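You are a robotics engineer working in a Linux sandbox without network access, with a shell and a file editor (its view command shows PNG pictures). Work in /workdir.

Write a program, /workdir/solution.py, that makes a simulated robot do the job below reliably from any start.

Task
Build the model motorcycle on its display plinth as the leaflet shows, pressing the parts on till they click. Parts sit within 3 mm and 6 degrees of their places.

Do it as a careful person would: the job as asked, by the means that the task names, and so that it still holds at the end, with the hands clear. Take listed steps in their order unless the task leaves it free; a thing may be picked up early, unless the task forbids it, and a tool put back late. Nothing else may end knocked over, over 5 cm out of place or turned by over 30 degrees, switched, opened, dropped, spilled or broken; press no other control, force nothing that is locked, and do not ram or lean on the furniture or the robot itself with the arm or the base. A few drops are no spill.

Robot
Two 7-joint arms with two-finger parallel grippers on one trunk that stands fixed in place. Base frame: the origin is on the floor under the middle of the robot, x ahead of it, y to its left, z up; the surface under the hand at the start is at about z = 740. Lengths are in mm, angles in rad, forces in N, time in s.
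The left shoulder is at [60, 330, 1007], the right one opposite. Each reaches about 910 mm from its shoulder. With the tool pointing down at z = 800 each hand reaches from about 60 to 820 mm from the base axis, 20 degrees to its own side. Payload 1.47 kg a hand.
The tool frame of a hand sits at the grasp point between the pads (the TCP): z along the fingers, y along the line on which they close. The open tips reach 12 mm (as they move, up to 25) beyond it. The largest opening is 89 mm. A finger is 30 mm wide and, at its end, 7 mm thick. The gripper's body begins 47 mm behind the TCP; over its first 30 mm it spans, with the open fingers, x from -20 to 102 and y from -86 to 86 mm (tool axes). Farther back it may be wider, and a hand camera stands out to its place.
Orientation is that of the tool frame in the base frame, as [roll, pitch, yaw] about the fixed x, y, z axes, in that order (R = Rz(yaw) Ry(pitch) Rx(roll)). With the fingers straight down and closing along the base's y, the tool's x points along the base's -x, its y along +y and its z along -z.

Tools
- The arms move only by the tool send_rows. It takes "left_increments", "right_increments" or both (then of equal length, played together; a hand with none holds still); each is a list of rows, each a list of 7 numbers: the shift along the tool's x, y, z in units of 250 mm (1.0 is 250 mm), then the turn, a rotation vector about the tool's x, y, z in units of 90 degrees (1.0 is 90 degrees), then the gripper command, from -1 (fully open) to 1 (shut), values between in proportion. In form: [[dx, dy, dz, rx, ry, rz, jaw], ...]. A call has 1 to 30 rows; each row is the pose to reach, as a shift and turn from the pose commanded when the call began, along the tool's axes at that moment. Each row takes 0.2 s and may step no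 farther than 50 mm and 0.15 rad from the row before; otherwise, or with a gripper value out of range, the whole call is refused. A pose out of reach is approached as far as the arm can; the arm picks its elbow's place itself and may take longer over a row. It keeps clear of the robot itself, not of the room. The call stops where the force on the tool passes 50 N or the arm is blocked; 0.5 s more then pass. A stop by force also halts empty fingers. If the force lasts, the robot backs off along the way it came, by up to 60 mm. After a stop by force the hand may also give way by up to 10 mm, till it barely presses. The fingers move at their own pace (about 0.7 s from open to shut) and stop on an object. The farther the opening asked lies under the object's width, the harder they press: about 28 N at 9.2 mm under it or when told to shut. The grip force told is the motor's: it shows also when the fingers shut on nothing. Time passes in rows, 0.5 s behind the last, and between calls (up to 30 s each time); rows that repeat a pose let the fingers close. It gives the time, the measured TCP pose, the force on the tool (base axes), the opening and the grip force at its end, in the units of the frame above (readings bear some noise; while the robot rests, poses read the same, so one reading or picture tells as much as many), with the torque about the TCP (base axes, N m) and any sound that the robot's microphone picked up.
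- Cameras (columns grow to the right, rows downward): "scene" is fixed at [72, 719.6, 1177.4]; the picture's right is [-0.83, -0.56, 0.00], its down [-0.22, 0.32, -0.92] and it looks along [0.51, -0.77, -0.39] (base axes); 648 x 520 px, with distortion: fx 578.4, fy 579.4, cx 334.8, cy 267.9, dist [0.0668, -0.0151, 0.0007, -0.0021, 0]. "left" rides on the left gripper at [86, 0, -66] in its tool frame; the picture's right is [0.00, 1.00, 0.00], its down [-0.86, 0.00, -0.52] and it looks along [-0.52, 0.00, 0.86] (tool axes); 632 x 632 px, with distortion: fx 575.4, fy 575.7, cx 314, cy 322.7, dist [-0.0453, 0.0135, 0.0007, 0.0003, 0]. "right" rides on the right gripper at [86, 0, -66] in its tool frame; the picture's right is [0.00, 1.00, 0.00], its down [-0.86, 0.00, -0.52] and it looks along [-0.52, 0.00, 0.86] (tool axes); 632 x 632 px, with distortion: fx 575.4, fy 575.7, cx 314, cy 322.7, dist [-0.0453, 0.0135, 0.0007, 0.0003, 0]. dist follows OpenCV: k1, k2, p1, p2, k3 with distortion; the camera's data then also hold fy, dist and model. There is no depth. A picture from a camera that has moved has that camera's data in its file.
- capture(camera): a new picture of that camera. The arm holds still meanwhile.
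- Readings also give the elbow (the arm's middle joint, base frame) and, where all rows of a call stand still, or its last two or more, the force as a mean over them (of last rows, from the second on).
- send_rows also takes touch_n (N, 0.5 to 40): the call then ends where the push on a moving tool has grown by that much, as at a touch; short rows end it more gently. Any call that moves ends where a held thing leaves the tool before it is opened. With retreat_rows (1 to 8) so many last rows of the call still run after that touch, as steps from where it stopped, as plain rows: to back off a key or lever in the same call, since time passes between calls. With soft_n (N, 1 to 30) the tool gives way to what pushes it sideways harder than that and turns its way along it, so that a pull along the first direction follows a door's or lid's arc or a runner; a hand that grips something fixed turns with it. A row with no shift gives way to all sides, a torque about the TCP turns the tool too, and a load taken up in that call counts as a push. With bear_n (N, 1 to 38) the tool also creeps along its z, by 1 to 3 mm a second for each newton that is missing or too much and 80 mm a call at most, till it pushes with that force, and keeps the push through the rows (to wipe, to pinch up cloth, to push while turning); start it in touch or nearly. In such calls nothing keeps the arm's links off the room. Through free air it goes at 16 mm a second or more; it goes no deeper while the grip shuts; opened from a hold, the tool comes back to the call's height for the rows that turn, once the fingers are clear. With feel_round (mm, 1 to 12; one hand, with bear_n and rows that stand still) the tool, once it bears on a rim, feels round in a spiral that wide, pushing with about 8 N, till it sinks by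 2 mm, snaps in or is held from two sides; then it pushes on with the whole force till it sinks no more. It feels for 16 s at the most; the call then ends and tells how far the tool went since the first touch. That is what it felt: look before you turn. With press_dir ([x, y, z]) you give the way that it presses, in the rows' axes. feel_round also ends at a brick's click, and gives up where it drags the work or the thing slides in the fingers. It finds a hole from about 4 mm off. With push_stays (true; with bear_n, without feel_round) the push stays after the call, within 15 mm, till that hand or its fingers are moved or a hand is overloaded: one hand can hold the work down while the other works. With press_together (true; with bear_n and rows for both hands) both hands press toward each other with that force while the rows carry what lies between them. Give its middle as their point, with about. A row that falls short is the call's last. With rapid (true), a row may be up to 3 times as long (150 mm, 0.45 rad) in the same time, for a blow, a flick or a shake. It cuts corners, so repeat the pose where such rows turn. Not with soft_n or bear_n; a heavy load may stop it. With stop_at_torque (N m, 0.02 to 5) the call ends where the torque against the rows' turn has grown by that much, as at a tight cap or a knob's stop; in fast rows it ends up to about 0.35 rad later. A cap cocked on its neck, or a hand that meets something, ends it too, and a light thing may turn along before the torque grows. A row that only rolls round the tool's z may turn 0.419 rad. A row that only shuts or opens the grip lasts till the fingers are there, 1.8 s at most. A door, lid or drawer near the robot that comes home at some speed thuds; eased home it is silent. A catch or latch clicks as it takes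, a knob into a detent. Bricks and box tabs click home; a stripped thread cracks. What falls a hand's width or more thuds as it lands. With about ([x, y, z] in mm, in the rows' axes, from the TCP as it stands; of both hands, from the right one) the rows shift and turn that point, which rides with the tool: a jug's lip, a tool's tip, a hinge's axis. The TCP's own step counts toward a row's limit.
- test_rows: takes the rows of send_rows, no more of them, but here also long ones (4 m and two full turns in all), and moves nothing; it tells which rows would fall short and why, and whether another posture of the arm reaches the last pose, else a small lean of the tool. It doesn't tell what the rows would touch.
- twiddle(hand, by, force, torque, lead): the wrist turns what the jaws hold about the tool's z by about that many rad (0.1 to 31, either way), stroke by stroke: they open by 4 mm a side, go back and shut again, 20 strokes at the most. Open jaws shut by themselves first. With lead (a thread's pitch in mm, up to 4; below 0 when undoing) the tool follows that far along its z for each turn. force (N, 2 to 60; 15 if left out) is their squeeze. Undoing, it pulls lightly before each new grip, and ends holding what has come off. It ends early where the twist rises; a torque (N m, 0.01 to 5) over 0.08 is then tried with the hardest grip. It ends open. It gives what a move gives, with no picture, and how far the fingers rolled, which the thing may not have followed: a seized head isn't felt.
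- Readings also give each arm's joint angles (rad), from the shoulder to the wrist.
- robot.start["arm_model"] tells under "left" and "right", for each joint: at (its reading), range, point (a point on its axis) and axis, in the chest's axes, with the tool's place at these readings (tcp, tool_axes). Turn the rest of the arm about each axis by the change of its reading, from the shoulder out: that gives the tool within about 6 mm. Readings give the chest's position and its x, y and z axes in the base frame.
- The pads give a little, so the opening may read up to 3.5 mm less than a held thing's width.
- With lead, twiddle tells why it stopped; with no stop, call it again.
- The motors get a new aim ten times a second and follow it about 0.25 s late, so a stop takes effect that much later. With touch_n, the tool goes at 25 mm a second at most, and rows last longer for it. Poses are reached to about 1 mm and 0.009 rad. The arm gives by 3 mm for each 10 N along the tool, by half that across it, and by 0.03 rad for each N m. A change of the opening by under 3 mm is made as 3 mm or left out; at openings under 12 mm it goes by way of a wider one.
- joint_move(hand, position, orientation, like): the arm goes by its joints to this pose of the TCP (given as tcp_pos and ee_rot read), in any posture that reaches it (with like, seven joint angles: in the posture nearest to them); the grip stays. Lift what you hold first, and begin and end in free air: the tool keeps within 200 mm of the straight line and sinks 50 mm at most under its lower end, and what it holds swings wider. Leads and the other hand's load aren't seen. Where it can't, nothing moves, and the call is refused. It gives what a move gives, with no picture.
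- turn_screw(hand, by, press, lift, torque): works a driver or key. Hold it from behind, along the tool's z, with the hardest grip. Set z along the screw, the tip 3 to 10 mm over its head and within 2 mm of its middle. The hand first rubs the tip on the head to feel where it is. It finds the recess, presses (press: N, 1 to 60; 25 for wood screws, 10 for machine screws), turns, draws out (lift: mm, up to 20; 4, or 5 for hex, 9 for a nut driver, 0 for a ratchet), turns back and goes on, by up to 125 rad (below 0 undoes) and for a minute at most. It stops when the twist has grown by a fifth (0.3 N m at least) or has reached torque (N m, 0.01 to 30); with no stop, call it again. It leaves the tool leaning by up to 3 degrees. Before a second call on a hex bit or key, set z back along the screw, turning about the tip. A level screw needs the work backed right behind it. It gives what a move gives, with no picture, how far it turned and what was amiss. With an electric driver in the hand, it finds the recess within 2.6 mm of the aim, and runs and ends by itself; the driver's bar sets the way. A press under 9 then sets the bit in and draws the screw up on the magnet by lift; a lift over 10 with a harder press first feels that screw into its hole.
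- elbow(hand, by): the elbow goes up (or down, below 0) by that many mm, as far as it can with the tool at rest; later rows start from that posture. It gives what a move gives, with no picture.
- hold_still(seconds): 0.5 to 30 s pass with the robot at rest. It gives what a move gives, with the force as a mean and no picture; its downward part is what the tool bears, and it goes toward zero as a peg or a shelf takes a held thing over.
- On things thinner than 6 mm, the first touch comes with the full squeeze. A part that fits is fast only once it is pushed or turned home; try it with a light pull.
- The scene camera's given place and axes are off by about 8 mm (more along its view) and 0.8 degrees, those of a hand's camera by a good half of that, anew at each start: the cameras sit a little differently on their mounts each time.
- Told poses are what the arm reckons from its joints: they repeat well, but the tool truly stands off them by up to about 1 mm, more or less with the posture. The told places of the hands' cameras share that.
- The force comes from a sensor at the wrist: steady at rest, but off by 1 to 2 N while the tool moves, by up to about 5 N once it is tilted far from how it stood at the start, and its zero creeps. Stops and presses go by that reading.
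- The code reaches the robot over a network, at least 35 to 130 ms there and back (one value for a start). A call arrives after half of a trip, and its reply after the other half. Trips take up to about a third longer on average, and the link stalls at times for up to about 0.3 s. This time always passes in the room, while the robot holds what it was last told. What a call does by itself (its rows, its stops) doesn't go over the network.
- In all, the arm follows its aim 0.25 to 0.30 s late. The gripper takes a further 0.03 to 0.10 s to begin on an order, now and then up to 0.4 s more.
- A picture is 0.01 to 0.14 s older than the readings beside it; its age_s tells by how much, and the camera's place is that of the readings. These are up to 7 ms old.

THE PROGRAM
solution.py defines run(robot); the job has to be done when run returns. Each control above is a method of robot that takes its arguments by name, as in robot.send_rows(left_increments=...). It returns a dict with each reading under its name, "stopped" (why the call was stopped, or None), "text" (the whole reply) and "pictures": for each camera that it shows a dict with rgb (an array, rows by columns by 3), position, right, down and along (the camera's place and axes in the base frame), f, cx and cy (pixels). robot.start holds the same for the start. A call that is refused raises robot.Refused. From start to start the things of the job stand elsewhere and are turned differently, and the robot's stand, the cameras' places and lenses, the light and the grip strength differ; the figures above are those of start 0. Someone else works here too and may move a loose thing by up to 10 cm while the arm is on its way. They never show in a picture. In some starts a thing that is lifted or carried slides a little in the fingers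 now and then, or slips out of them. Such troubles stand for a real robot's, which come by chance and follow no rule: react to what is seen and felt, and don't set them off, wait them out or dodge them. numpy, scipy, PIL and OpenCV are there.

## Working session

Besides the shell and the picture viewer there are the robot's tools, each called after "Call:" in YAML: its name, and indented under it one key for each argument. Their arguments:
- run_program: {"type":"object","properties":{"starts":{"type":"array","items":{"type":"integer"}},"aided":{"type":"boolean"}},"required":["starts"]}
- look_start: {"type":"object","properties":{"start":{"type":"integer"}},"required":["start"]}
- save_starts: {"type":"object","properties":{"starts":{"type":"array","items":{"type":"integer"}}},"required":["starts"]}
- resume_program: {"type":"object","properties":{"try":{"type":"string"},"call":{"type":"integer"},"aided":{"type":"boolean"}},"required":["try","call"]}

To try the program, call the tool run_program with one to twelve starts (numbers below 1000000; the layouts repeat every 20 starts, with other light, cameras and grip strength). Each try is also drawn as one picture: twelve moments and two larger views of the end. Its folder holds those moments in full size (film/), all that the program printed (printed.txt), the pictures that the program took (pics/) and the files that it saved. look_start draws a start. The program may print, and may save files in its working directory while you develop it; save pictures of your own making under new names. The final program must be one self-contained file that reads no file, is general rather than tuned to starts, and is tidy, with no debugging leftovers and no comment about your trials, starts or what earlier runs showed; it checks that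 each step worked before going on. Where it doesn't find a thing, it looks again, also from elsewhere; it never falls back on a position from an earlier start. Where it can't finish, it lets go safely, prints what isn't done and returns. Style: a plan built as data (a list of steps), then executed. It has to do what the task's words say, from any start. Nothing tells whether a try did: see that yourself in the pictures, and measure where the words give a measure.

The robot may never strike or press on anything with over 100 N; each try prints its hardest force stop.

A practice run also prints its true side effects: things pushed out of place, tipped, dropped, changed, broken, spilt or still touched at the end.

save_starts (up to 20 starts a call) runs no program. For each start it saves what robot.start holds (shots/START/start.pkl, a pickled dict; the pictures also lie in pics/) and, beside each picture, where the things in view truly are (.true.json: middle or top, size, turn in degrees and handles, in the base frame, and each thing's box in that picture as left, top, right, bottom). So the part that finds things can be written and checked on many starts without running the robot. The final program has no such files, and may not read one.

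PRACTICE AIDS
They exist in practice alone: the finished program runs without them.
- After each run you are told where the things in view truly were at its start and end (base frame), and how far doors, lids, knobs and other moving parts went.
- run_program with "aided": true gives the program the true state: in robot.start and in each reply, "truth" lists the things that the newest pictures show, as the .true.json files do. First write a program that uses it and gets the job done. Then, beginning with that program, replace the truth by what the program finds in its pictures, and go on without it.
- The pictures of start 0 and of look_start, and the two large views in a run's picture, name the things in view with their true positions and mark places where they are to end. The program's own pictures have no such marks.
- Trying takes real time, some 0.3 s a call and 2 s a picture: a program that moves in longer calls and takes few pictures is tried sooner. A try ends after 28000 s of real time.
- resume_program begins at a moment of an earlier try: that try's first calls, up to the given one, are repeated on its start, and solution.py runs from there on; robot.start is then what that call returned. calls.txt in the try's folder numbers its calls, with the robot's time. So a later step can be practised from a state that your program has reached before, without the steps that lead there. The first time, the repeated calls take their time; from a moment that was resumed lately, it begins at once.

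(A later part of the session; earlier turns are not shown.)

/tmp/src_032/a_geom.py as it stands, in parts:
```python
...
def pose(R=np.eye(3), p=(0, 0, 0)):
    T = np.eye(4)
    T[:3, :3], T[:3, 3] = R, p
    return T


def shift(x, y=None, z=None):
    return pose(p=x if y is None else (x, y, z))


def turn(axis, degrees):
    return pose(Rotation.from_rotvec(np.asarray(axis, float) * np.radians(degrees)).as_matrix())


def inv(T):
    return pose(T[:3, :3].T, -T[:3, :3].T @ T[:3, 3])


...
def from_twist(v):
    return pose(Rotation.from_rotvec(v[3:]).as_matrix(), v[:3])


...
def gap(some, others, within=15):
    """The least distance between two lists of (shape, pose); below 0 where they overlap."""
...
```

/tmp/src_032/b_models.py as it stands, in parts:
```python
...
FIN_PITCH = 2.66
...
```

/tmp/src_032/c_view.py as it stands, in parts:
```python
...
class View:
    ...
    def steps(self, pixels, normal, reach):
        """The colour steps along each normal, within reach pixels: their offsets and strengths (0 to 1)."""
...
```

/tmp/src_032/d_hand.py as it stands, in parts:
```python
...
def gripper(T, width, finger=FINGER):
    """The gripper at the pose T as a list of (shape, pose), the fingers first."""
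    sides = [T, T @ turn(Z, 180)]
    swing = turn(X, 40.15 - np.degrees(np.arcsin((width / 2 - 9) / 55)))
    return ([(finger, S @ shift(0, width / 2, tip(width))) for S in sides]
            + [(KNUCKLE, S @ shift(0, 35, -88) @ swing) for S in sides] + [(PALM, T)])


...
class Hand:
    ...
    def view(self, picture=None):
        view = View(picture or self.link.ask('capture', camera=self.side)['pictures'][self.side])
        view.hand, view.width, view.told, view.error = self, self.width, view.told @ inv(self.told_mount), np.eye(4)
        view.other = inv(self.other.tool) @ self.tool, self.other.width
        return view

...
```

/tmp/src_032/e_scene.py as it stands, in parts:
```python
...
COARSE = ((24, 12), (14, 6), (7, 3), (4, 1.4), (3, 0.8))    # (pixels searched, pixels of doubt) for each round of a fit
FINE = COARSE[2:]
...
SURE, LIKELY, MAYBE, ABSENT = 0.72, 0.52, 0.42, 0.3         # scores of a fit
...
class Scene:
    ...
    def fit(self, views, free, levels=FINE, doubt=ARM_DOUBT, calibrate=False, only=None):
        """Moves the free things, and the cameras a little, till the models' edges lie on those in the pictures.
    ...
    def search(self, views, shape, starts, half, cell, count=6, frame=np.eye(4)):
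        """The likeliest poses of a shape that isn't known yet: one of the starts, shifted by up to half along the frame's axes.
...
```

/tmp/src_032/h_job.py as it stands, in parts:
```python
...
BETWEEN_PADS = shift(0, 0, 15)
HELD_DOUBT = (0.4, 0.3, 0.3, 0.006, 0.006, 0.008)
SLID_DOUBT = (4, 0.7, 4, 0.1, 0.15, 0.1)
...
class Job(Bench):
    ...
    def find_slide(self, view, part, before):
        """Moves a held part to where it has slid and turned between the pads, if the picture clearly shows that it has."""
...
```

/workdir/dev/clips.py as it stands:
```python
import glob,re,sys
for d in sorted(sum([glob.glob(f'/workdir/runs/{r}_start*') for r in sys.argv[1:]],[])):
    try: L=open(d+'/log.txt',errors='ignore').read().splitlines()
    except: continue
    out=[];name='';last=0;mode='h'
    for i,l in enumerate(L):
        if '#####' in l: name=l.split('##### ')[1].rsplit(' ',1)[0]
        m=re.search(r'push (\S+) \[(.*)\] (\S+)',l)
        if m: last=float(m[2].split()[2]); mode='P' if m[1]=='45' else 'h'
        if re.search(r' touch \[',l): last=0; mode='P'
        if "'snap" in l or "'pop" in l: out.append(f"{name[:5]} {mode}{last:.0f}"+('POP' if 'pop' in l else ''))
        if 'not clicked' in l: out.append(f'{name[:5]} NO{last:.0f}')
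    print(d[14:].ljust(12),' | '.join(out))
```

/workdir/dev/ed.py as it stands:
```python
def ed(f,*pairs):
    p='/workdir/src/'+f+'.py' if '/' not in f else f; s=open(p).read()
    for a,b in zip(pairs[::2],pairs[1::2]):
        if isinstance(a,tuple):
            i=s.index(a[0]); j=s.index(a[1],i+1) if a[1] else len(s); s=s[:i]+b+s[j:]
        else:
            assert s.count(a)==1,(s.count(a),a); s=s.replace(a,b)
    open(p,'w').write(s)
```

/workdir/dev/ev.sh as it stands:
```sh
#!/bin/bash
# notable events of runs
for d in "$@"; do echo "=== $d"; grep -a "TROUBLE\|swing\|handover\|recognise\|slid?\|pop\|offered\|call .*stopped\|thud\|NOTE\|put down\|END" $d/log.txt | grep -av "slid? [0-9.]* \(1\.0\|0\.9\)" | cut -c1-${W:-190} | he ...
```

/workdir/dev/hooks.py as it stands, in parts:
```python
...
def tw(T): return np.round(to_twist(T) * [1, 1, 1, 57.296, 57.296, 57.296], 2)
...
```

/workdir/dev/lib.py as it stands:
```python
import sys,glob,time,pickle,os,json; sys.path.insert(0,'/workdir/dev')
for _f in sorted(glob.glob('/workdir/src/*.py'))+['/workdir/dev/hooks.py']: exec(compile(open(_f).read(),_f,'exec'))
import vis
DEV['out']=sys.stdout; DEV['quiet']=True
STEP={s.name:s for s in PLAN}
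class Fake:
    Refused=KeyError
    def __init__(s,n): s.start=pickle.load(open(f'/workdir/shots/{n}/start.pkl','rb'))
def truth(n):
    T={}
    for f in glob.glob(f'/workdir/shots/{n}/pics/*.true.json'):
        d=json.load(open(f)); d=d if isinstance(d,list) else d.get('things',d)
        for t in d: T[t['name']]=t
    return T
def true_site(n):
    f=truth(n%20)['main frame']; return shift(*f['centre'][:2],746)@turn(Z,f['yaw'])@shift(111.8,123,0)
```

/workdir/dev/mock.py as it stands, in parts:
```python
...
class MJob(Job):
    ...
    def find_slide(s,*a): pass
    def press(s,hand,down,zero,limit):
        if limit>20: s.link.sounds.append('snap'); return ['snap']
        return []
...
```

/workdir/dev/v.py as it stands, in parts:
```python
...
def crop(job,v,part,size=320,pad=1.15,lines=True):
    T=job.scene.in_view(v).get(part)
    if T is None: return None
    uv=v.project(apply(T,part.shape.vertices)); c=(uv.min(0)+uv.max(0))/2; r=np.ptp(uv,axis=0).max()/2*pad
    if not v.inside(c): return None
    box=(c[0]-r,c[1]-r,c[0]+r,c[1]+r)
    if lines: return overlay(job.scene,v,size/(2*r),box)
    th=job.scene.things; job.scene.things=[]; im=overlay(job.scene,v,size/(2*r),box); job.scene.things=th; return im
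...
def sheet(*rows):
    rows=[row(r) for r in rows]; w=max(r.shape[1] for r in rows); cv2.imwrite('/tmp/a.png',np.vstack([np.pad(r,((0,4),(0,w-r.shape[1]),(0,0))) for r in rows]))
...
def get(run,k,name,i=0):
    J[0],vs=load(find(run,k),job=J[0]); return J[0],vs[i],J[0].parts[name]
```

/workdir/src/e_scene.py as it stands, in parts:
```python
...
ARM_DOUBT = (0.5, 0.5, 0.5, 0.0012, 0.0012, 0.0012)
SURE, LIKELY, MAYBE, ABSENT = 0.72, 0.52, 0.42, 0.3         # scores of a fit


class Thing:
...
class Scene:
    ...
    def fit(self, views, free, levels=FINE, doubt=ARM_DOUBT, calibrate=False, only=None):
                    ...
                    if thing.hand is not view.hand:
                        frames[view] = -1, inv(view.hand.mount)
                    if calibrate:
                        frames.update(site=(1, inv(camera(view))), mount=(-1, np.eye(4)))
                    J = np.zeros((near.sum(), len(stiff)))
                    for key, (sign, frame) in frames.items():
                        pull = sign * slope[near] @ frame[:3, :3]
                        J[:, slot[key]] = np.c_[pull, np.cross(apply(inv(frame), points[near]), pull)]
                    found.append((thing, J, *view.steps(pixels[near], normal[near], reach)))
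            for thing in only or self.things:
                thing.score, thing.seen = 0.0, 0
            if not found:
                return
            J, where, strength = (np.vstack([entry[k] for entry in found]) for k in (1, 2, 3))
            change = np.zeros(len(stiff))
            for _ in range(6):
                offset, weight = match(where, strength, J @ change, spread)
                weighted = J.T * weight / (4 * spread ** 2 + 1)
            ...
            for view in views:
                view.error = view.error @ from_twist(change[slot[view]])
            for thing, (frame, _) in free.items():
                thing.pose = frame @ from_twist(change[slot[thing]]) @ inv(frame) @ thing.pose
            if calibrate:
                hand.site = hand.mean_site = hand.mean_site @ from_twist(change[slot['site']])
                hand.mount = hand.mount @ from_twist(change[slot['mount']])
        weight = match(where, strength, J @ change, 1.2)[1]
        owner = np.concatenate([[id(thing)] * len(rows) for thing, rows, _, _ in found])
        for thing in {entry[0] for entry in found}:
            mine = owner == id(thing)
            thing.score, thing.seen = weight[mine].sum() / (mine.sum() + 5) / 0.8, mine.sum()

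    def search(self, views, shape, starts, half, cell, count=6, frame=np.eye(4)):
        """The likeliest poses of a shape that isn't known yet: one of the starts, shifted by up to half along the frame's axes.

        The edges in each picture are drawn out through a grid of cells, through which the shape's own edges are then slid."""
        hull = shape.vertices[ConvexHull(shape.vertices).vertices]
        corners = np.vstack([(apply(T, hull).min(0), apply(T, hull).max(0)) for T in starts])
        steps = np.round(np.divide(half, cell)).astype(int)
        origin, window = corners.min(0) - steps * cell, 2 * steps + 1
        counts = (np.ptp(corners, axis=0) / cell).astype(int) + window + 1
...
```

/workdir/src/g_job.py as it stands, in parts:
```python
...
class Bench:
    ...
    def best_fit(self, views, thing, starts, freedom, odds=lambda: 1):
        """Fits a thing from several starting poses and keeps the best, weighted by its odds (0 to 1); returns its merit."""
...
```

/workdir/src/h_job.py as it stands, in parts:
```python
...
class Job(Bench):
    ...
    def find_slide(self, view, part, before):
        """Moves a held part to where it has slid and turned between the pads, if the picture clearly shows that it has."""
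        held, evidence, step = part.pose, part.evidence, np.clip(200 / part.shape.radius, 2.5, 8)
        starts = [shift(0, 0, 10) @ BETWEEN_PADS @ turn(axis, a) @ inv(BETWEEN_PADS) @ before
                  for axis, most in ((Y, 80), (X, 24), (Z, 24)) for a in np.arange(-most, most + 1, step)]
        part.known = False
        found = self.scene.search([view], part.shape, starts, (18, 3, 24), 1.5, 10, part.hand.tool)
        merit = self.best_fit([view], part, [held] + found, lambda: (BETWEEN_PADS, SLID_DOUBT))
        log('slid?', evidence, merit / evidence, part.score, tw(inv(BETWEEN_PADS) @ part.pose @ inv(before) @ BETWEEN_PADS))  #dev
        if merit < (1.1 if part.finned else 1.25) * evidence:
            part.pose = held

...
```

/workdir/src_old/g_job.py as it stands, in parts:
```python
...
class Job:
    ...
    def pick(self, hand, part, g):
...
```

```bash
cd /workdir; cp -r src /tmp/src_032; N=30 W=170 dev/ev.sh runs/032_start*; grep -ah " cal \|review" runs/032_start*/log.txt | cut -c1-260; cd dev; python clips.py 032
```

```text
=== runs/032_start48
23 25s swing left [-207.    -75.82  217.2   173.87   -0.     46.59] False
52 59s recognise backbone 140 False 744 0.84 [398.99 -64.19   7.28] [-0.    1.    0.02]
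61 72s recognise backbone 14 False 744 0.85 [399.01 -64.32   7.2 ] [ 0.01  1.   -0.01]
210 250s handover right cost 20.0 14 [  24.05 -118.52  167.36  -83.29  105.38  -24.94] [  66.18  -40.97  183.43  109.84 -104.9   -63.79]
218 264s slid? 2.53 4.55 0.86 [ 0.42 -0.41 -0.45  0.02 -2.94 -1.13]
218 264s offered [-0.07 -3.04 -1.81 -0.01  1.19 -2.91] 0.87
220 267s offered [ 0.1   0.13  0.33  0.15 -0.02 -0.06] 0.85
234 280s swing left [  24.78    0.02  184.94 -179.95   -0.13    0.11] False
548 660s swing left [ -12.8   -81.11  265.32 -151.13   87.25   13.22] False
557 677s END ['snap', 'snap', 'snap', 'snap', 'snap', 'snap', 'snap', 'snap', 'snap', 'snap'] 0 []
=== runs/032_start62
46 51s recognise fork 140 False 570 0.81 [345.09 -32.25  21.61] [-0.11  0.99 -0.06]
55 65s recognise fork 14 False 570 0.78 [345.19 -32.35  21.48] [-0.11  0.99 -0.06]
91 112s    call send_rows {} {'stopped': 'stopped in row 4 (right hand): the held thing left the tool; the commanded pose is now the measured one'}
92 113s TROUBLE the frame slipped out of the fingers
101 120s recognise frame 140 False 616 0.91 [-132.63 -119.31   49.89] [-0. -0.  1.]
111 136s recognise frame 14 False 616 0.92 [-132.58 -119.32   50.07] [ 0. -0.  1.]
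276 351s TROUBLE the fingers missed the fender
280 352s swing left [-316.47  -54.78  122.7    -0.06 -179.91    0.19] False
285 361s TROUBLE the fender is not where it seemed to be
294 368s recognise fender 140 False 400 0.81 [-258.88  -65.53   28.77] [-0.01 -0.    1.  ]
306 381s recognise fender 14 False 400 0.78 [-258.96  -65.49   28.79] [-0. -0.  1.]
350 434s swing left [-75.08   0.28 177.59 179.96   0.32   0.54] False
393 487s slid? 4.71 1.66 0.76 [ 1.97  0.38 -2.05 -0.28  0.25 -0.29]
436 534s slid? 7.31 1.93 0.77 [ 0.49 -0.41 -0.16  0.22 -0.49  3.61]
437 534s handover right cost 200.0 46 [-163.81  -84.19  207.97  -90.29   98.21  -20.18] [-109.09  -83.63  200.53 -147.83  -20.38   61.29]
445 552s offered [ 0.29 -0.19 -0.81  0.18 -0.16 -0.4 ] 0.78
447 554s offered [ 0.75 -0.53 -0.73 -0.25 -0.49  0.12] 0.8
461 565s swing left [  72.72   -0.03  208.56 -173.72    0.75  -46.67] False
473 565s swing left [  72.72   -0.03  208.56 -173.72    0.75  -46.67] False
557 686s slid? 2.58 3.26 0.79 [ 0.12  0.36  5.89 -0.38 -0.23 -0.02]
595 736s slid? 6.42 1.24 0.69 [ 0.42 -0.01 -2.95 -0.02 -0.29  0.45]
656 812s END ['snap', 'snap', 'snap', 'snap', 'snap', 'snap', 'snap', 'snap', 'snap', 'snap'] 0 []
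=== runs/032_start65
231 272s swing left [-386.77 -150.15   84.13   -0.12  180.     -0.  ] False
283 338s slid? 2.2 3.42 0.7 [ 2.19 -0.13 -2.99  0.06 -0.24  0.19]
307 364s slid? 0.17 53.7 0.89 [-17.64  -0.39  25.7   -0.53  31.08  -0.55]
308 364s handover right cost 20.0 23.2 [ -25.55  -74.38  184.51 -119.71   18.51 -118.42] [ 94.7  -76.84 184.06  12.2  -90.1  -13.58]
310 367s    call send_rows {} {'stopped': 'stopped in row 3 (right hand): the held thing left the tool; the commanded pose is now the measured one'}
311 368s TROUBLE the narrow wheel slipped out of the fingers
320 376s recognise narrow wheel 140 False 117 0.9 [320.14  60.16  53.05] [-0.01 -0.    1.  ]
335 387s recognise narrow wheel 14 False 117 0.9 [320.12  60.25  53.17] [0.01 0.   1.  ]
409 489s slid? 4.68 1.37 0.8 [ 0.22  0.76 -0.34  3.53  0.14 -0.05]
452 544s slid? 6.24 1.28 0.77 [ 0.12  0.39  2.66  0.88 -0.29 -0.07]
554 671s END ['snap', 'snap', 'snap', 'snap', 'snap', 'snap', 'snap', 'snap', 'snap', 'snap'] 0 []
=== runs/032_start67
45 52s recognise fork 140 False 570 0.74 [379.89   9.45  28.56] [ 0.87 -0.1   0.48]
54 65s recognise fork 14 False 570 0.76 [380.06   9.37  28.73] [ 0.87 -0.1   0.48]
79 93s swing left [-149.51 -120.07  124.96  179.99    0.09   -0.1 ] False
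113 127s swing left [ -7.88   0.21  94.27   0.01 180.    -0.01] False
368 420s handover right cost 180.0 46 [-47.54 -75.65 279.7   14.73 132.47  21.58] [  32.46  -73.25  257.48    4.69 -133.92  -25.39]
375 433s offered [ 0.94  0.22 -0.31  0.07 -0.19  0.03] 0.78
377 434s offered [-0.56  0.06  0.44 -0.01 -0.08 -0.17] 0.79
569 680s END ['snap', 'snap', 'snap', 'snap', 'snap', 'snap', 'snap', 'snap', 'snap', 'snap'] 0 []
=== runs/032_start69
38 38s swing left [-320.06   60.16  162.7  -180.     -0.05   -0.  ] False
273 320s slid? 2.73 2.59 0.73 [ 1.67  0.62 -2.22 -0.03  0.28 -0.  ]
308 358s    call send_rows {} {'stopped': 'stopped in row 1 (right hand): the held thing left the tool; the commanded pose is now the measured one'}
308 358s TROUBLE the narrow wheel slipped out of the fingers
318 368s recognise narrow wheel 140 False 117 0.9 [319.78  60.13  53.32] [-0.02  0.    1.  ]
330 376s recognise narrow wheel 14 False 117 0.91 [319.86  60.1   53.14] [-0.02 -0.    1.  ]
537 630s END ['snap', 'snap', 'snap', 'snap', 'snap', 'snap', 'snap', 'snap', 'snap', 'snap'] 0 []
=== runs/032_start79
45 50s recognise saddle 140 False 150 0.95 [-395.37 -151.19    6.41] [-0.   -0.01  1.  ]
57 61s recognise saddle 14 False 150 0.95 [-395.4  -151.23    6.23] [0.   0.01 1.  ]
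153 175s slid? 11.76 1.26 0.81 [-18.41   1.78  22.91   0.24   7.6   -1.09]
154 175s handover right cost 19.5 39.42 [-163.78  -76.74  148.71  110.44  103.31   64.12] [-109.56  -95.88  151.    155.76  -46.49  -72.76]
162 212s slid? 0.25 50.97 0.9 [ 23.74  -2.68 -21.2    0.07  -8.66  -4.19]
162 212s offered [-17.94  -1.36  24.31   0.01  -8.45   4.28] 0.91
164 215s offered [-0.86 -0.12 -0.   -0.02  0.48  0.17] 0.91
164 215s TROUBLE the rear cylinder is not offered as it should be
171 226s slid? 7.83 1.99 0.81 [-13.09   1.42  12.71  -0.81   7.29   1.02]
183 243s TROUBLE the rear cylinder does not sit in its place
196 255s recognise rear cylinder 140 False 150 0 [-12.99   1.3   96.09] [0.39 0.01 0.92]
196 255s recognise rear cylinder 140 True 289 0.89 [-39.72   5.88  84.44] [-0.99  0.02  0.11]
205 287s recognise rear cylinder 14 False 150 0 [-39.72   5.88  84.44] [-0.99  0.02  0.11]
205 287s recognise rear cylinder 14 True 289 0.9 [-39.1    5.93  86.76] [-0.98  0.19  0.06]
208 287s swing right [ -30.85   -0.56  164.23 -175.36   10.25  -17.74] False
219 318s handover right cost 68.0 27.6 [-156.38  -91.86  160.54 -149.46    3.76  -56.1 ] [-116.47  -80.9   140.1  -150.76  -17.25   59.02]
225 332s offered [ 0.11 -0.11 -0.26 -0.24 -0.13  0.02] 0.84
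227 333s offered [ 0.18 -0.01 -0.22 -0.02 -0.51  0.07] 0.84
396 548s slid? 3.14 2.05 0.71 [ 2.2   0.58 -1.88 -0.02  0.01 -0.14]
627 844s END ['snap', 'snap', 'snap', 'snap', 'snap', 'snap', 'snap', 'snap', 'snap', 'snap'] 0 []
18 21s cal right [ 3.08  1.27  5.09  0.02  0.39 -0.35] [595.64  52.24 745.73   0.04   0.02 -84.54]
41 47s cal left [ 1.7   1.62 -8.76  0.13  0.17  0.12] [595.25  51.71 746.    -0.1   -0.04 -84.72]
555 674s review {'wide wheel': (0.52, 13), 'rear cylinder': (0.91, 282), 'front cylinder': (0.89, 160), 'narrow wheel': (0.79, 48), 'right pannier': (0.72, 178), 'left pannier': (0.77, 43), 'pillion pad': (0.75, 77)}
18 20s cal right [-3.   -3.65  0.27  0.03  0.04  0.01] [ 582.6  -142.06  745.3    -0.07   -0.    -93.51]
35 40s cal left [-3.21 -2.26 -2.55  0.06 -0.08 -0.54] [ 581.67 -142.31  745.86   -0.12   -0.15  -93.7 ]
654 807s review {'wide wheel': (0.63, 18), 'rear cylinder': (0.64, 136), 'front cylinder': (0.81, 318), 'narrow wheel': (0.76, 51), 'right pannier': (0.66, 207), 'left pannier': (0.82, 40), 'pillion pad': (0.72, 86)}
17 20s cal right [-1.01 -1.72 -2.33 -0.61  0.18  0.25] [575.83  35.95 746.43  -0.1   -0.06 -88.86]
34 40s cal left [-2.13 -1.44 -1.77 -0.35  0.08  0.26] [577.55  35.63 745.89  -0.1   -0.14 -89.13]
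552 667s review {'wide wheel': (0.62, 16), 'rear cylinder': (0.81, 134), 'front cylinder': (0.98, 316), 'narrow wheel': (0.83, 50), 'right pannier': (0.75, 208), 'left pannier': (0.86, 40), 'pillion pad': (0.74, 86)}
17 19s cal right [-2.27  1.35 -5.44 -0.25  0.28 -0.58] [559.01  -2.13 746.42   0.03   0.08 -85.83]
34 39s cal left [  6.96  -0.43 -12.94  -0.    -0.39   0.24] [558.83  -3.55 746.28  -0.12  -0.07 -85.94]
567 676s review {'wide wheel': (0.65, 18), 'rear cylinder': (0.81, 138), 'front cylinder': (0.95, 316), 'narrow wheel': (0.79, 48), 'right pannier': (0.7, 204), 'left pannier': (0.87, 41), 'pillion pad': (0.79, 86)}
18 20s cal right [-3.71 -0.98  2.23  0.08  0.12  0.48] [ 510.26 -103.87  747.28    0.06    0.1   -89.86]
35 38s cal left [ 1.55 -2.    1.77  0.09  0.24 -0.15] [ 511.11 -104.63  746.01   -0.04    0.05  -90.08]
535 626s review {'wide wheel': (0.66, 19), 'rear cylinder': (0.81, 138), 'front cylinder': (0.98, 321), 'narrow wheel': (0.8, 49), 'right pannier': (0.76, 205), 'left pannier': (0.85, 42), 'pillion pad': (0.75, 86)}
18 21s cal right [-2.81 -6.82  9.5  -0.5   0.58 -0.41] [ 572.64 -143.1   745.24   -0.      0.01  -94.71]
35 40s cal left [ 4.03  0.76  2.2   0.07  0.22 -0.17] [ 572.94 -143.69  747.08   -0.04   -0.13  -94.92]
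625 840s review {'wide wheel': (0.69, 19), 'rear cylinder': (0.78, 140), 'front cylinder': (0.95, 315), 'narrow wheel': (0.81, 50), 'right pannier': (0.73, 202), 'left pannier': (0.85, 40), 'pillion pad': (0.73, 86)}
032_start48  frame h19 | engin h22 | exhau h10 | backb h24 | fende h24 | saddl h12 | tank h18 | fork P26 | lamp P19 | handl P37 | pilli h3
032_start62  frame h20 | engin P24 | exhau h24 | backb h20 | fende h22 | saddl P17 | tank h20 | fork P12 | lamp P12 | handl P12 | pilli h2
032_start65  frame h20 | engin h19 | exhau h13 | backb h19 | fende h23 | saddl P17 | tank h14 | fork P25 | lamp P17 | handl P39 | pilli h2
032_start67  frame P26 | engin h20 | exhau h17 | backb h18 | fende h25 | saddl P18 | tank h17 | fork P31 | lamp P15 | handl P32 | pilli h2
032_start69  frame h12 | engin P25 | exhau h20 | backb h13 | fende h19 | saddl h12 | tank P24 | fork P25 | lamp P12 | handl P28 | pilli h2
032_start79  frame P24 | engin h20 | exhau h16 | backb h8 | fende P24 | saddl h13 | tank h20 | fork P12 | lamp P17 | handl P35 | pilli h3
```

```bash
cd /workdir/dev; cat > ends.py <<'E'
import sys,glob,pickle,cv2,numpy as np
ims=[]
for d in sorted(glob.glob(f'../runs/{sys.argv[1]}_start*')):
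    f=sorted(glob.glob(d+'/pics/*_left.png'))
    im=cv2.imread(f[-1])[100:520]; im=((im/255.)**0.7*255).astype(np.uint8); cv2.putText(im,d[8:],(4,14),0,0.5,(0,255,255),1); ims.append(im)
while len(ims)%3: ims.append(ims[0]*0)
cv2.imwrite('/tmp/a.png',np.vstack([np.hstack(ims[i:i+3]) for i in range(0,len(ims),3)]))
E
ls ../runs/032_start48/pics | tail -4; python ends.py 032
```

```text
594_left.json
594_left.png
605_left.json
605_left.png
```

View /tmp/a.png

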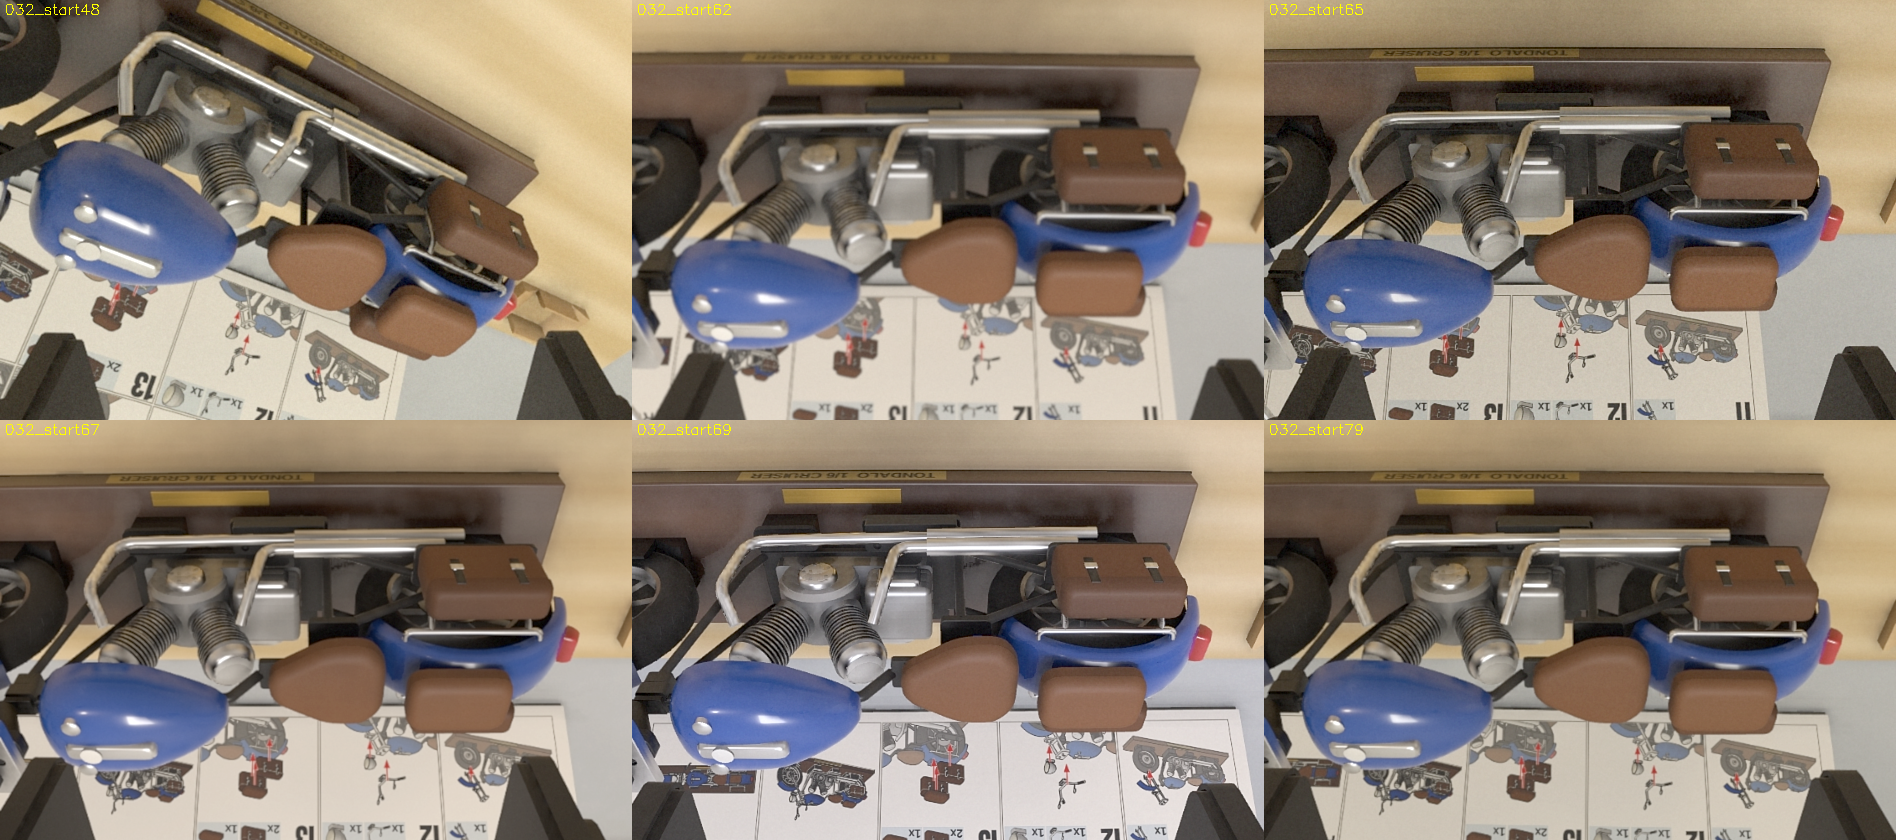

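```bash
cd /workdir; awk '$1>=143 && $1<=184' runs/032_start79/log.txt | grep -av "short" | cut -c1-150; ls runs/032_start79 | grep rear_cyl | head -12; cd dev; python - <<'E'
from v import *
import glob
fs=sorted(glob.glob('../runs/032_start79/s*_v_rear_cyl*.pkl'))[:9]
a=[];b=[]
for f in fs:
    job,v,p=get('032_start79',os.path.basename(f)[1:4],'rear cylinder')
    a.append(crop(job,v,p,200,1.7)); b.append(crop(job,v,p,200,1.7,False))
sheet(a,b)
E
```

```text
145 165s after [ 0.18  0.12  0.84  0.18 -0.12 -0.08] 0.79 plinth [-0.29  0.51 -0.07]
145 165s == saved s022_engine.pkl cpu 17 MB 271
145 165s ##### rear cylinder 0
148 169s laid right cost 48.0 [ 0.2   0.02 -0.05 -0.01  0.03 -0.38] 0.66
151 174s grasped 26.4 27.6 28.1 [-0.8   0.47 -0.49 -0.07 -0.28  0.21]
153 175s slid? 11.76 1.26 0.81 [-18.41   1.78  22.91   0.24   7.6   -1.09]
153 175s inhand [-20.39   1.87  23.05   0.24   7.6   -1.1 ] 0.81 plinth [-0.29  0.51 -0.07] 0.83
154 175s slid? 14.66 1.0 0.81 [ 0.18 -0.24 -0.   -0.49 -0.17  0.31]
154 175s inhand [ 0.03 -0.1   0.02 -0.13 -0.03  0.02] 0.8 plinth [-0.29  0.51 -0.07] 0.83
154 175s handover right cost 19.5 39.42 [-163.78  -76.74  148.71  110.44  103.31   64.12] [-109.56  -95.88  151.    155.76  -46.49  -72.76]
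162 212s slid? 0.25 50.97 0.9 [ 23.74  -2.68 -21.2    0.07  -8.66  -4.19]
162 212s offered [-17.94  -1.36  24.31   0.01  -8.45   4.28] 0.91
164 215s offered [-0.86 -0.12 -0.   -0.02  0.48  0.17] 0.91
164 215s TROUBLE the rear cylinder is not offered as it should be
165 217s ##### rear cylinder 1
171 226s slid? 7.83 1.99 0.81 [-13.09   1.42  12.71  -0.81   7.29   1.02]
171 226s inhand [-15.     1.19  12.83  -0.81   7.28   1.03] 0.8 plinth [-0.37  0.56 -0.04] 0.87
171 226s at [12.16  1.2  31.11  1.01  7.66 -1.08]
175 231s slid? 15.26 1.01 0.8 [ 2.03  0.08 -1.95 -0.04 -1.55  0.87]
175 231s inhand [ 0.05  0.03  0.06  0.06 -0.3   0.06] 0.8 plinth [-0.3   0.57 -0.03] 0.81
175 231s at [-0.09 -0.61 17.44 -0.35 -0.23  0.17]
176 235s height [ 0.35  0.41 14.97  0.08  0.02  0.04] [0. 0. 0.]
177 237s height [0.29 0.69 0.48 0.08 0.02 0.04] [-0.2  -0.02  0.4 ]
177 237s    push 9 [-0.2  -0.02  0.4 ] 0.0
178 238s    push 9 [-1.67  1.96  5.9 ] 0.01
179 239s    push 9 [-2.33  1.5   7.3 ] 0.01
179 239s height [ 0.25  0.61  0.46  0.45  0.11 -0.07] [-2.33  1.5   7.3 ]
179 239s height [ 0.25  0.61  0.46  0.45  0.11 -0.07] [-2.33  1.5   7.3 ]
179 239s height [ 0.25  0.61  0.46  0.45  0.11 -0.07] [-2.33  1.5   7.3 ]
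179 239s height [ 0.25  0.61  0.46  0.45  0.11 -0.07] [-2.33  1.5   7.3 ]
179 239s    push 0 [-2.33  1.5   7.3 ] 0.0
180 240s    push 0 [-0.76 -0.57  3.4 ] -0.04
183 243s after [-0.68  0.91 -0.33  0.64 -0.26  0.04] 0.44 plinth [-0.18  0.53 -0.05]
183 243s TROUBLE the rear cylinder does not sit in its place
s023_v_rear_cylinder_laid.pkl
s024_v_rear_cylinder.pkl
s025_v_rear_cylinder.pkl
s026_v_rear_cylinder_offered.pkl
s027_v_rear_cylinder_offered.pkl
s028_v_rear_cylinder.pkl
s029_v_rear_cylinder.pkl
s030_v_rear_cylinder_after.pkl
s031_locate_rear_cylinder.pkl
s032_close_rear_cylinder.pkl
s033_v_found_rear_cylinder.pkl
s034_v_rear_cylinder_laid.pkl
```

View /tmp/a.png

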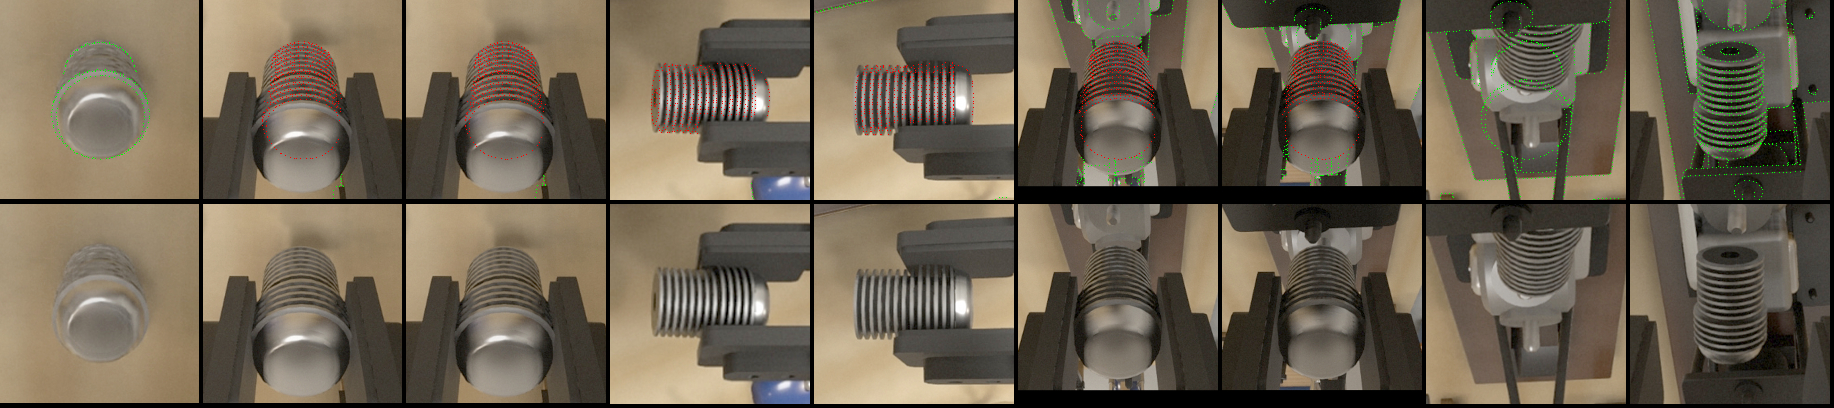

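```bash
cd /workdir/dev; python - <<'E'
from ed import ed
ed('e_scene',
"                    found.append((thing, J, *view.steps(pixels[near], normal[near], reach)))\n",
"                    worth = np.where(thing.shape.paint[pick[near]] == 'fins', FIN_WORTH, 1)\n                    found.append((thing, J, *view.steps(pixels[near], normal[near], reach), worth))\n",
("        owner = np.concatenate([[id(thing)]","    def search"),
"""        owner = np.concatenate([[id(entry[0])] * len(entry[1]) for entry in found])
        worth = np.concatenate([entry[4] for entry in found])
        for thing in {entry[0] for entry in found}:
            mine = worth * (owner == id(thing))
            thing.score, thing.seen = weight @ mine / (mine.sum() + 5) / 0.8, mine.sum()

""",
"SURE, LIKELY, MAYBE, ABSENT = 0.72, 0.52, 0.42, 0.3         # scores of a fit\n",
"SURE, LIKELY, MAYBE, ABSENT = 0.72, 0.52, 0.42, 0.3         # scores of a fit\nFIN_WORTH = 0.2                                             # one cooling fin looks like the next, so they count for less\n")
ed('/workdir/dev/mock.py','def press(s,hand,down,zero,limit):','def press(s,hand,down,zero,limit,rock=0):')
E
cat > cyl.py <<'E'
from v import *
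import lib
runs=sys.argv[1:]
for run in runs:
  for f in sorted(glob.glob(f'../runs/{run}/s*_v_*cylinder.pkl')):
    name=' '.join(os.path.basename(f)[7:-4].split('_')); out=[]
    job,v,p=get(run,os.path.basename(f)[1:4],name); held=before=p.pose; hand=p.hand
    starts = [shift(0, 0, 10) @ BETWEEN_PADS @ turn(axis, a) @ inv(BETWEEN_PADS) @ before for axis, most in ((Y, 80), (X, 24), (Z, 24)) for a in np.arange(-most, most + 1, 8)]
    p.known=False; found=job.scene.search([v], p.shape, starts, (18, 3, 24), 1.5, 10, hand.tool); p.known=True
    found=[held]+found
    tries=[(T,COARSE) for T in found]+[(T @ shift(0, 0, k * FIN_PITCH / 2), FINE[1:]) for T in found[:4] for k in range(-4, 5)]
    res=[]
    for p.pose,lv in tries:
        job.scene.fit([v],{p:(BETWEEN_PADS, SLID_DOUBT)},lv,doubt=np.zeros(6),only=[p]); T=p.pose; e=[]
        for w in (1,0.4,0.2,0.1,0.001):
            lib.FIN_WORTH=w; job.scene.fit([v],{},FINE[-1:],doubt=np.zeros(6),only=[p]); e.append((p.evidence,p.score))
        res.append((np.linalg.norm((T-held)[:3,3]),e))
    for k in range(5):
        good=max((e[k] for d,e in res if d<1.3),default=(0,0)); bad=max(((e[k][0],d) for d,e in res if d>2),default=(0,0))
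        out.append(f'{good[1]:.2f} {bad[0]/max(good[0],.1):.2f}@{bad[1]:<4.0f}')
    print(run,os.path.basename(f)[1:4],' | '.join(out),flush=True)
E
(python cyl.py 032_start79 032_start48 032_start62 024_start40 > /tmp/m1.txt 2>&1 & python cyl.py 032_start65 032_start67 032_start69 024_start46 > /tmp/m2.txt 2>&1; wait); cat /tmp/m1.txt /tmp/m2.txt
```

```text
032_start79 024 0.81 0.99@2    | 0.76 0.98@2    | 0.72 0.97@2    | 0.69 0.96@2    | 0.65 0.94@3   
032_start79 025 0.81 0.98@4    | 0.75 0.96@4    | 0.71 0.95@2    | 0.68 0.94@2    | 0.63 1.04@5   
032_start79 028 0.81 0.99@4    | 0.74 1.03@25   | 0.68 1.11@25   | 0.64 1.36@13   | 0.58 1.85@13  
032_start79 029 0.81 0.97@4    | 0.73 1.01@20   | 0.68 1.08@20   | 0.63 1.16@20   | 0.57 1.61@10  
Traceback (most recent call last):
  File "/workdir/dev/cyl.py", line 7, in <module>
    job,v,p=get(run,os.path.basename(f)[1:4],name); held=before=p.pose; hand=p.hand
            ~~~^^^^^^^^^^^^^^^^^^^^^^^^^^^^^^^^^^^
  File "/workdir/dev/v.py", line 43, in get
    J[0],vs=load(find(run,k),job=J[0]); return J[0],vs[i],J[0].parts[name]
                                                          ~~~~~~~~~~^^^^^^
KeyError: 'found rear cylinder'
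032_start65 021 0.89 0.84@2    | 0.88 0.77@24   | 0.87 0.73@22   | 0.86 0.78@8    | 0.85 0.88@8   
032_start65 022 0.88 0.83@3    | 0.88 0.75@33   | 0.87 0.83@3    | 0.86 0.92@3    | 0.86 1.03@3   
032_start65 023 0.89 0.85@2    | 0.88 0.76@21   | 0.87 0.83@3    | 0.87 0.92@3    | 0.86 1.04@3   
032_start65 027 0.86 0.90@26   | 0.84 0.88@2    | 0.82 0.88@2    | 0.81 0.89@2    | 0.79 0.99@8   
032_start65 028 0.85 0.89@25   | 0.83 0.85@2    | 0.82 0.82@2    | 0.81 0.90@4    | 0.80 1.02@4   
032_start65 029 0.85 0.85@19   | 0.83 0.79@19   | 0.81 0.83@5    | 0.80 0.92@5    | 0.79 1.05@5   
032_start67 024 0.86 0.90@33   | 0.84 0.87@2    | 0.83 0.88@2    | 0.82 0.88@2    | 0.80 0.94@8   
032_start67 025 0.87 0.97@17   | 0.85 0.89@17   | 0.84 0.83@37   | 0.83 0.89@6    | 0.81 1.00@6   
032_start67 026 0.88 0.92@2    | 0.85 0.85@2    | 0.84 0.82@8    | 0.82 0.91@8    | 0.81 1.03@8   
032_start67 030 0.87 0.92@29   | 0.85 0.86@2    | 0.84 0.86@2    | 0.83 0.87@2    | 0.82 0.97@7   
032_start67 031 0.86 0.91@27   | 0.85 0.85@2    | 0.84 0.87@6    | 0.84 0.94@6    | 0.83 1.04@6   
032_start67 032 0.86 0.84@24   | 0.85 0.75@5    | 0.84 0.86@5    | 0.83 0.94@5    | 0.82 1.04@5   
032_start69 021 0.87 0.85@38   | 0.84 0.78@33   | 0.83 0.77@6    | 0.82 0.86@6    | 0.80 0.98@6   
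032_start69 022 0.86 0.92@28   | 0.84 0.85@39   | 0.82 0.83@39   | 0.80 0.89@4    | 0.78 1.02@4   
032_start69 023 0.87 0.86@20   | 0.84 0.77@20   | 0.82 0.80@6    | 0.81 0.90@6    | 0.79 1.03@6   
032_start69 027 0.85 0.88@28   | 0.83 0.87@2    | 0.81 0.87@2    | 0.79 0.88@2    | 0.77 0.92@8   
032_start69 028 0.87 0.87@2    | 0.86 0.84@2    | 0.84 0.81@2    | 0.83 0.87@7    | 0.82 0.99@7   
032_start69 029 0.86 0.84@3    | 0.85 0.74@21   | 0.84 0.80@5    | 0.83 0.88@5    | 0.82 1.00@5   
024_start46 027 0.87 1.00@25   | 0.85 0.88@29   | 0.83 0.91@7    | 0.82 0.99@7    | 0.81 1.09@7   
024_start46 028 0.85 1.03@23   | 0.84 0.91@41   | 0.83 0.91@5    | 0.82 0.99@5    | 0.81 1.08@5   
024_start46 032 0.85 1.07@26   | 0.83 0.93@26   | 0.82 0.92@5    | 0.81 1.00@5    | 0.80 1.09@5   
024_start46 033 0.85 1.00@20   | 0.83 0.87@2    | 0.82 0.92@5    | 0.81 0.99@5    | 0.80 1.08@5   
024_start46 037 0.87 0.98@28   | 0.86 0.86@28   | 0.86 0.86@2    | 0.85 0.87@2    | 0.84 0.91@7   
024_start46 038 0.88 0.95@28   | 0.86 0.85@38   | 0.86 0.87@5    | 0.85 0.93@5    | 0.84 1.02@5   
024_start46 039 0.88 0.99@19   | 0.86 0.87@19   | 0.85 0.86@6    | 0.85 0.93@6    | 0.84 1.01@6   
```

```bash
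cd /workdir/dev; cat > t.py <<'E'
from v import *
import lib
a=[]
job,v,p=get('032_start79',24,'rear cylinder'); nominal=inv(from_twist(np.array([-20.39,1.87,23.05,0.24,7.6,-1.1])/[1,1,1,57.3,57.3,57.3]))@p.pose
for k in (24,28,29):
    job,v,p=get('032_start79',k,'rear cylinder'); false=p.pose
    for p.pose in (nominal,false):
        job.scene.fit([v],{p:(BETWEEN_PADS, HELD_DOUBT)},COARSE[1:],doubt=np.zeros(6),only=[p]); e=[]
        for w in (1,0.4,0.2,0.1,0.001):
            lib.FIN_WORTH=w; job.scene.fit([v],{},FINE[-1:],doubt=np.zeros(6),only=[p]); e.append(f'{p.evidence:.1f} {p.score:.2f}/{p.seen:.0f}')
        print(k,tw(p.pose@inv(nominal)),e,[round(gap([b],[(p.shape,p.pose)]),1) for b in gripper(np.eye(4),p.hand.width)[:2]]); a.append(crop(job,v,p,300,1.3))
sheet(a)
E
python t.py
```

```text
24 [-0.09  0.58 -0.36  0.02 -0.11  0.02] ['11.8 0.82/524', '10.2 0.82/389', '9.6 0.82/344', '9.3 0.82/322', '9.0 0.82/299'] [np.float64(-0.8), np.float64(-0.6)]
24 [-20.39   1.88  23.03   0.13   7.55  -1.11] ['15.0 0.81/852', '10.4 0.77/496', '8.3 0.73/377', '7.1 0.70/317', '5.8 0.66/259'] [np.float64(1.2), np.float64(3.2)]
28 [ 0.06  0.58 -0.48  0.02 -0.2   0.02] ['11.0 0.78/513', '9.3 0.78/385', '8.7 0.77/342', '8.4 0.77/320', '8.0 0.76/299'] [np.float64(-0.8), np.float64(-0.6)]
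28 [-10.99   1.12  11.02  -0.84   6.57  -4.49] ['15.5 0.81/935', '10.1 0.73/535', '7.6 0.68/401', '6.2 0.64/335', '4.5 0.57/269'] [np.float64(-1.2), np.float64(-0.2)]
29 [ 0.08  0.57 -0.52 -0.12 -0.2   0.  ] ['10.8 0.78/513', '9.3 0.77/385', '8.7 0.77/343', '8.4 0.77/321', '8.1 0.77/300'] [np.float64(-0.8), np.float64(-0.6)]
29 [-10.98   1.13  11.    -0.82   6.36  -4.44] ['15.4 0.81/931', '10.0 0.73/533', '7.5 0.68/400', '6.1 0.63/333', '4.4 0.57/268'] [np.float64(-1.2), np.float64(-0.2)]
```

View /tmp/a.png

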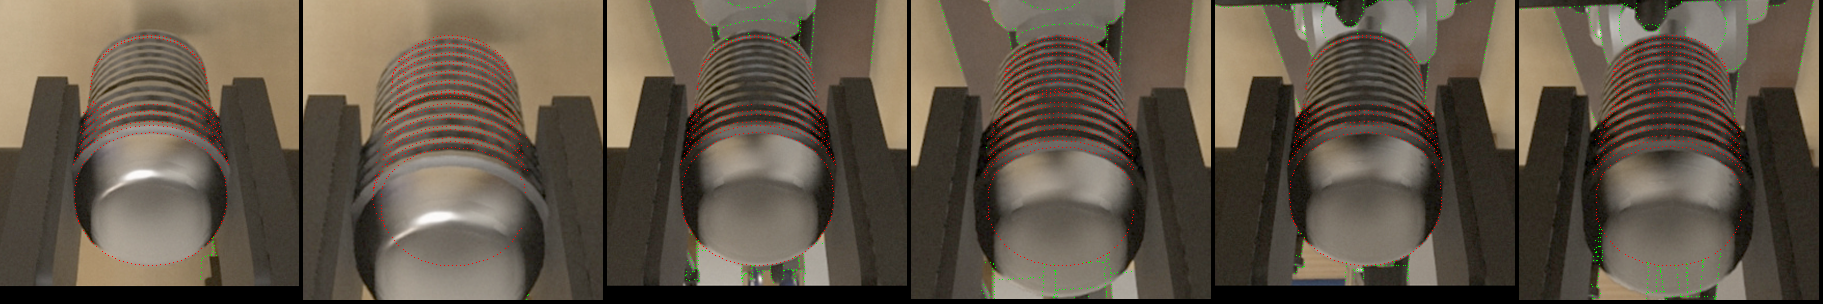

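```bash
cd /workdir/dev; python - <<'E'
from ed import ed
ed('h_job',"""        merit = self.best_fit([view], part, [held] + found, lambda: (BETWEEN_PADS, SLID_DOUBT))
""","""        fingers = gripper(np.eye(4), part.hand.width)[:2]
        merit = self.best_fit([view], part, [held] + found, lambda: (BETWEEN_PADS, SLID_DOUBT),
                              lambda: 1 if sum(gap([finger], [(part.shape, part.pose)]) for finger in fingers) < 2.5 else 0.5)
""")
E
cat > t.py <<'E'
from v import *
import lib
a=[]
job,v,p=get('032_start79',24,'rear cylinder'); nominal=inv(from_twist(np.array([-20.39,1.87,23.05,0.24,7.6,-1.1])/[1,1,1,57.3,57.3,57.3]))@p.pose
for k in (24,28,29):
    job,v,p=get('032_start79',k,'rear cylinder'); p.pose=nominal
    job.scene.fit([v],{p:(BETWEEN_PADS, HELD_DOUBT)},COARSE[1:],doubt=np.zeros(6),only=[p])
    job.find_slide(v,p,nominal); a.append(crop(job,v,p,400,1.2))
job,v,p=get('032_start65',21,'rear cylinder'); a.append(crop(job,v,p,400,1.2))
sheet(a)
import glob
for run,n in (('032_start65','narrow wheel'),('032_start48','backbone'),('032_start62','fork'),('032_start62','right pannier'),('032_start62','exhaust'),('032_start62','handlebar'),('032_start62','tank'),('032_start62','lamp'),('032_start62','frame'),('032_start62','fender'),('032_start62','engine'),('032_start62','saddle')):
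    out=[]
    for f in sorted(glob.glob(f'../runs/{run}/s*_v_{n.replace(" ","_")}.pkl')):
        job,v,p=get(run,os.path.basename(f)[1:4],n); out.append(round(float(sum(gap([b],[(p.shape,p.pose)]) for b in gripper(np.eye(4),p.hand.width)[:2])),1))
    print(n,out)
E
python t.py
```

```text
153 0s slid? 9.61 0.99 0.82 [-0.03  0.62 -0.45  0.06 -0.17 -0.77]
171 0s slid? 8.79 1.01 0.8 [  0.57   0.79  -2.15  -0.9  -17.82  -2.03]
175 0s slid? 8.76 0.99 0.77 [ 0.2   0.62 -0.69 -0.17 -0.3  -0.38]
narrow wheel [-0.0, -0.0, 0.4, 0.4, 0.4]
backbone [-0.8, -0.9, 0.1, 0.1]
fork [0.1, 0.1, -0.5, -0.5]
right pannier [-0.9, -0.9, -0.9]
exhaust [-0.5, -0.7, -0.5]
handlebar [-0.3, 0.6, 0.6]
tank [1.1, 1.1, 1.1]
lamp [-0.4, -0.4, -0.4]
frame [-0.3, -0.3, -0.3, -0.2]
fender [-0.0, -0.0, -0.0]
engine [-0.2, -0.2, -0.2]
saddle [-0.2, -0.2, -0.2]
```

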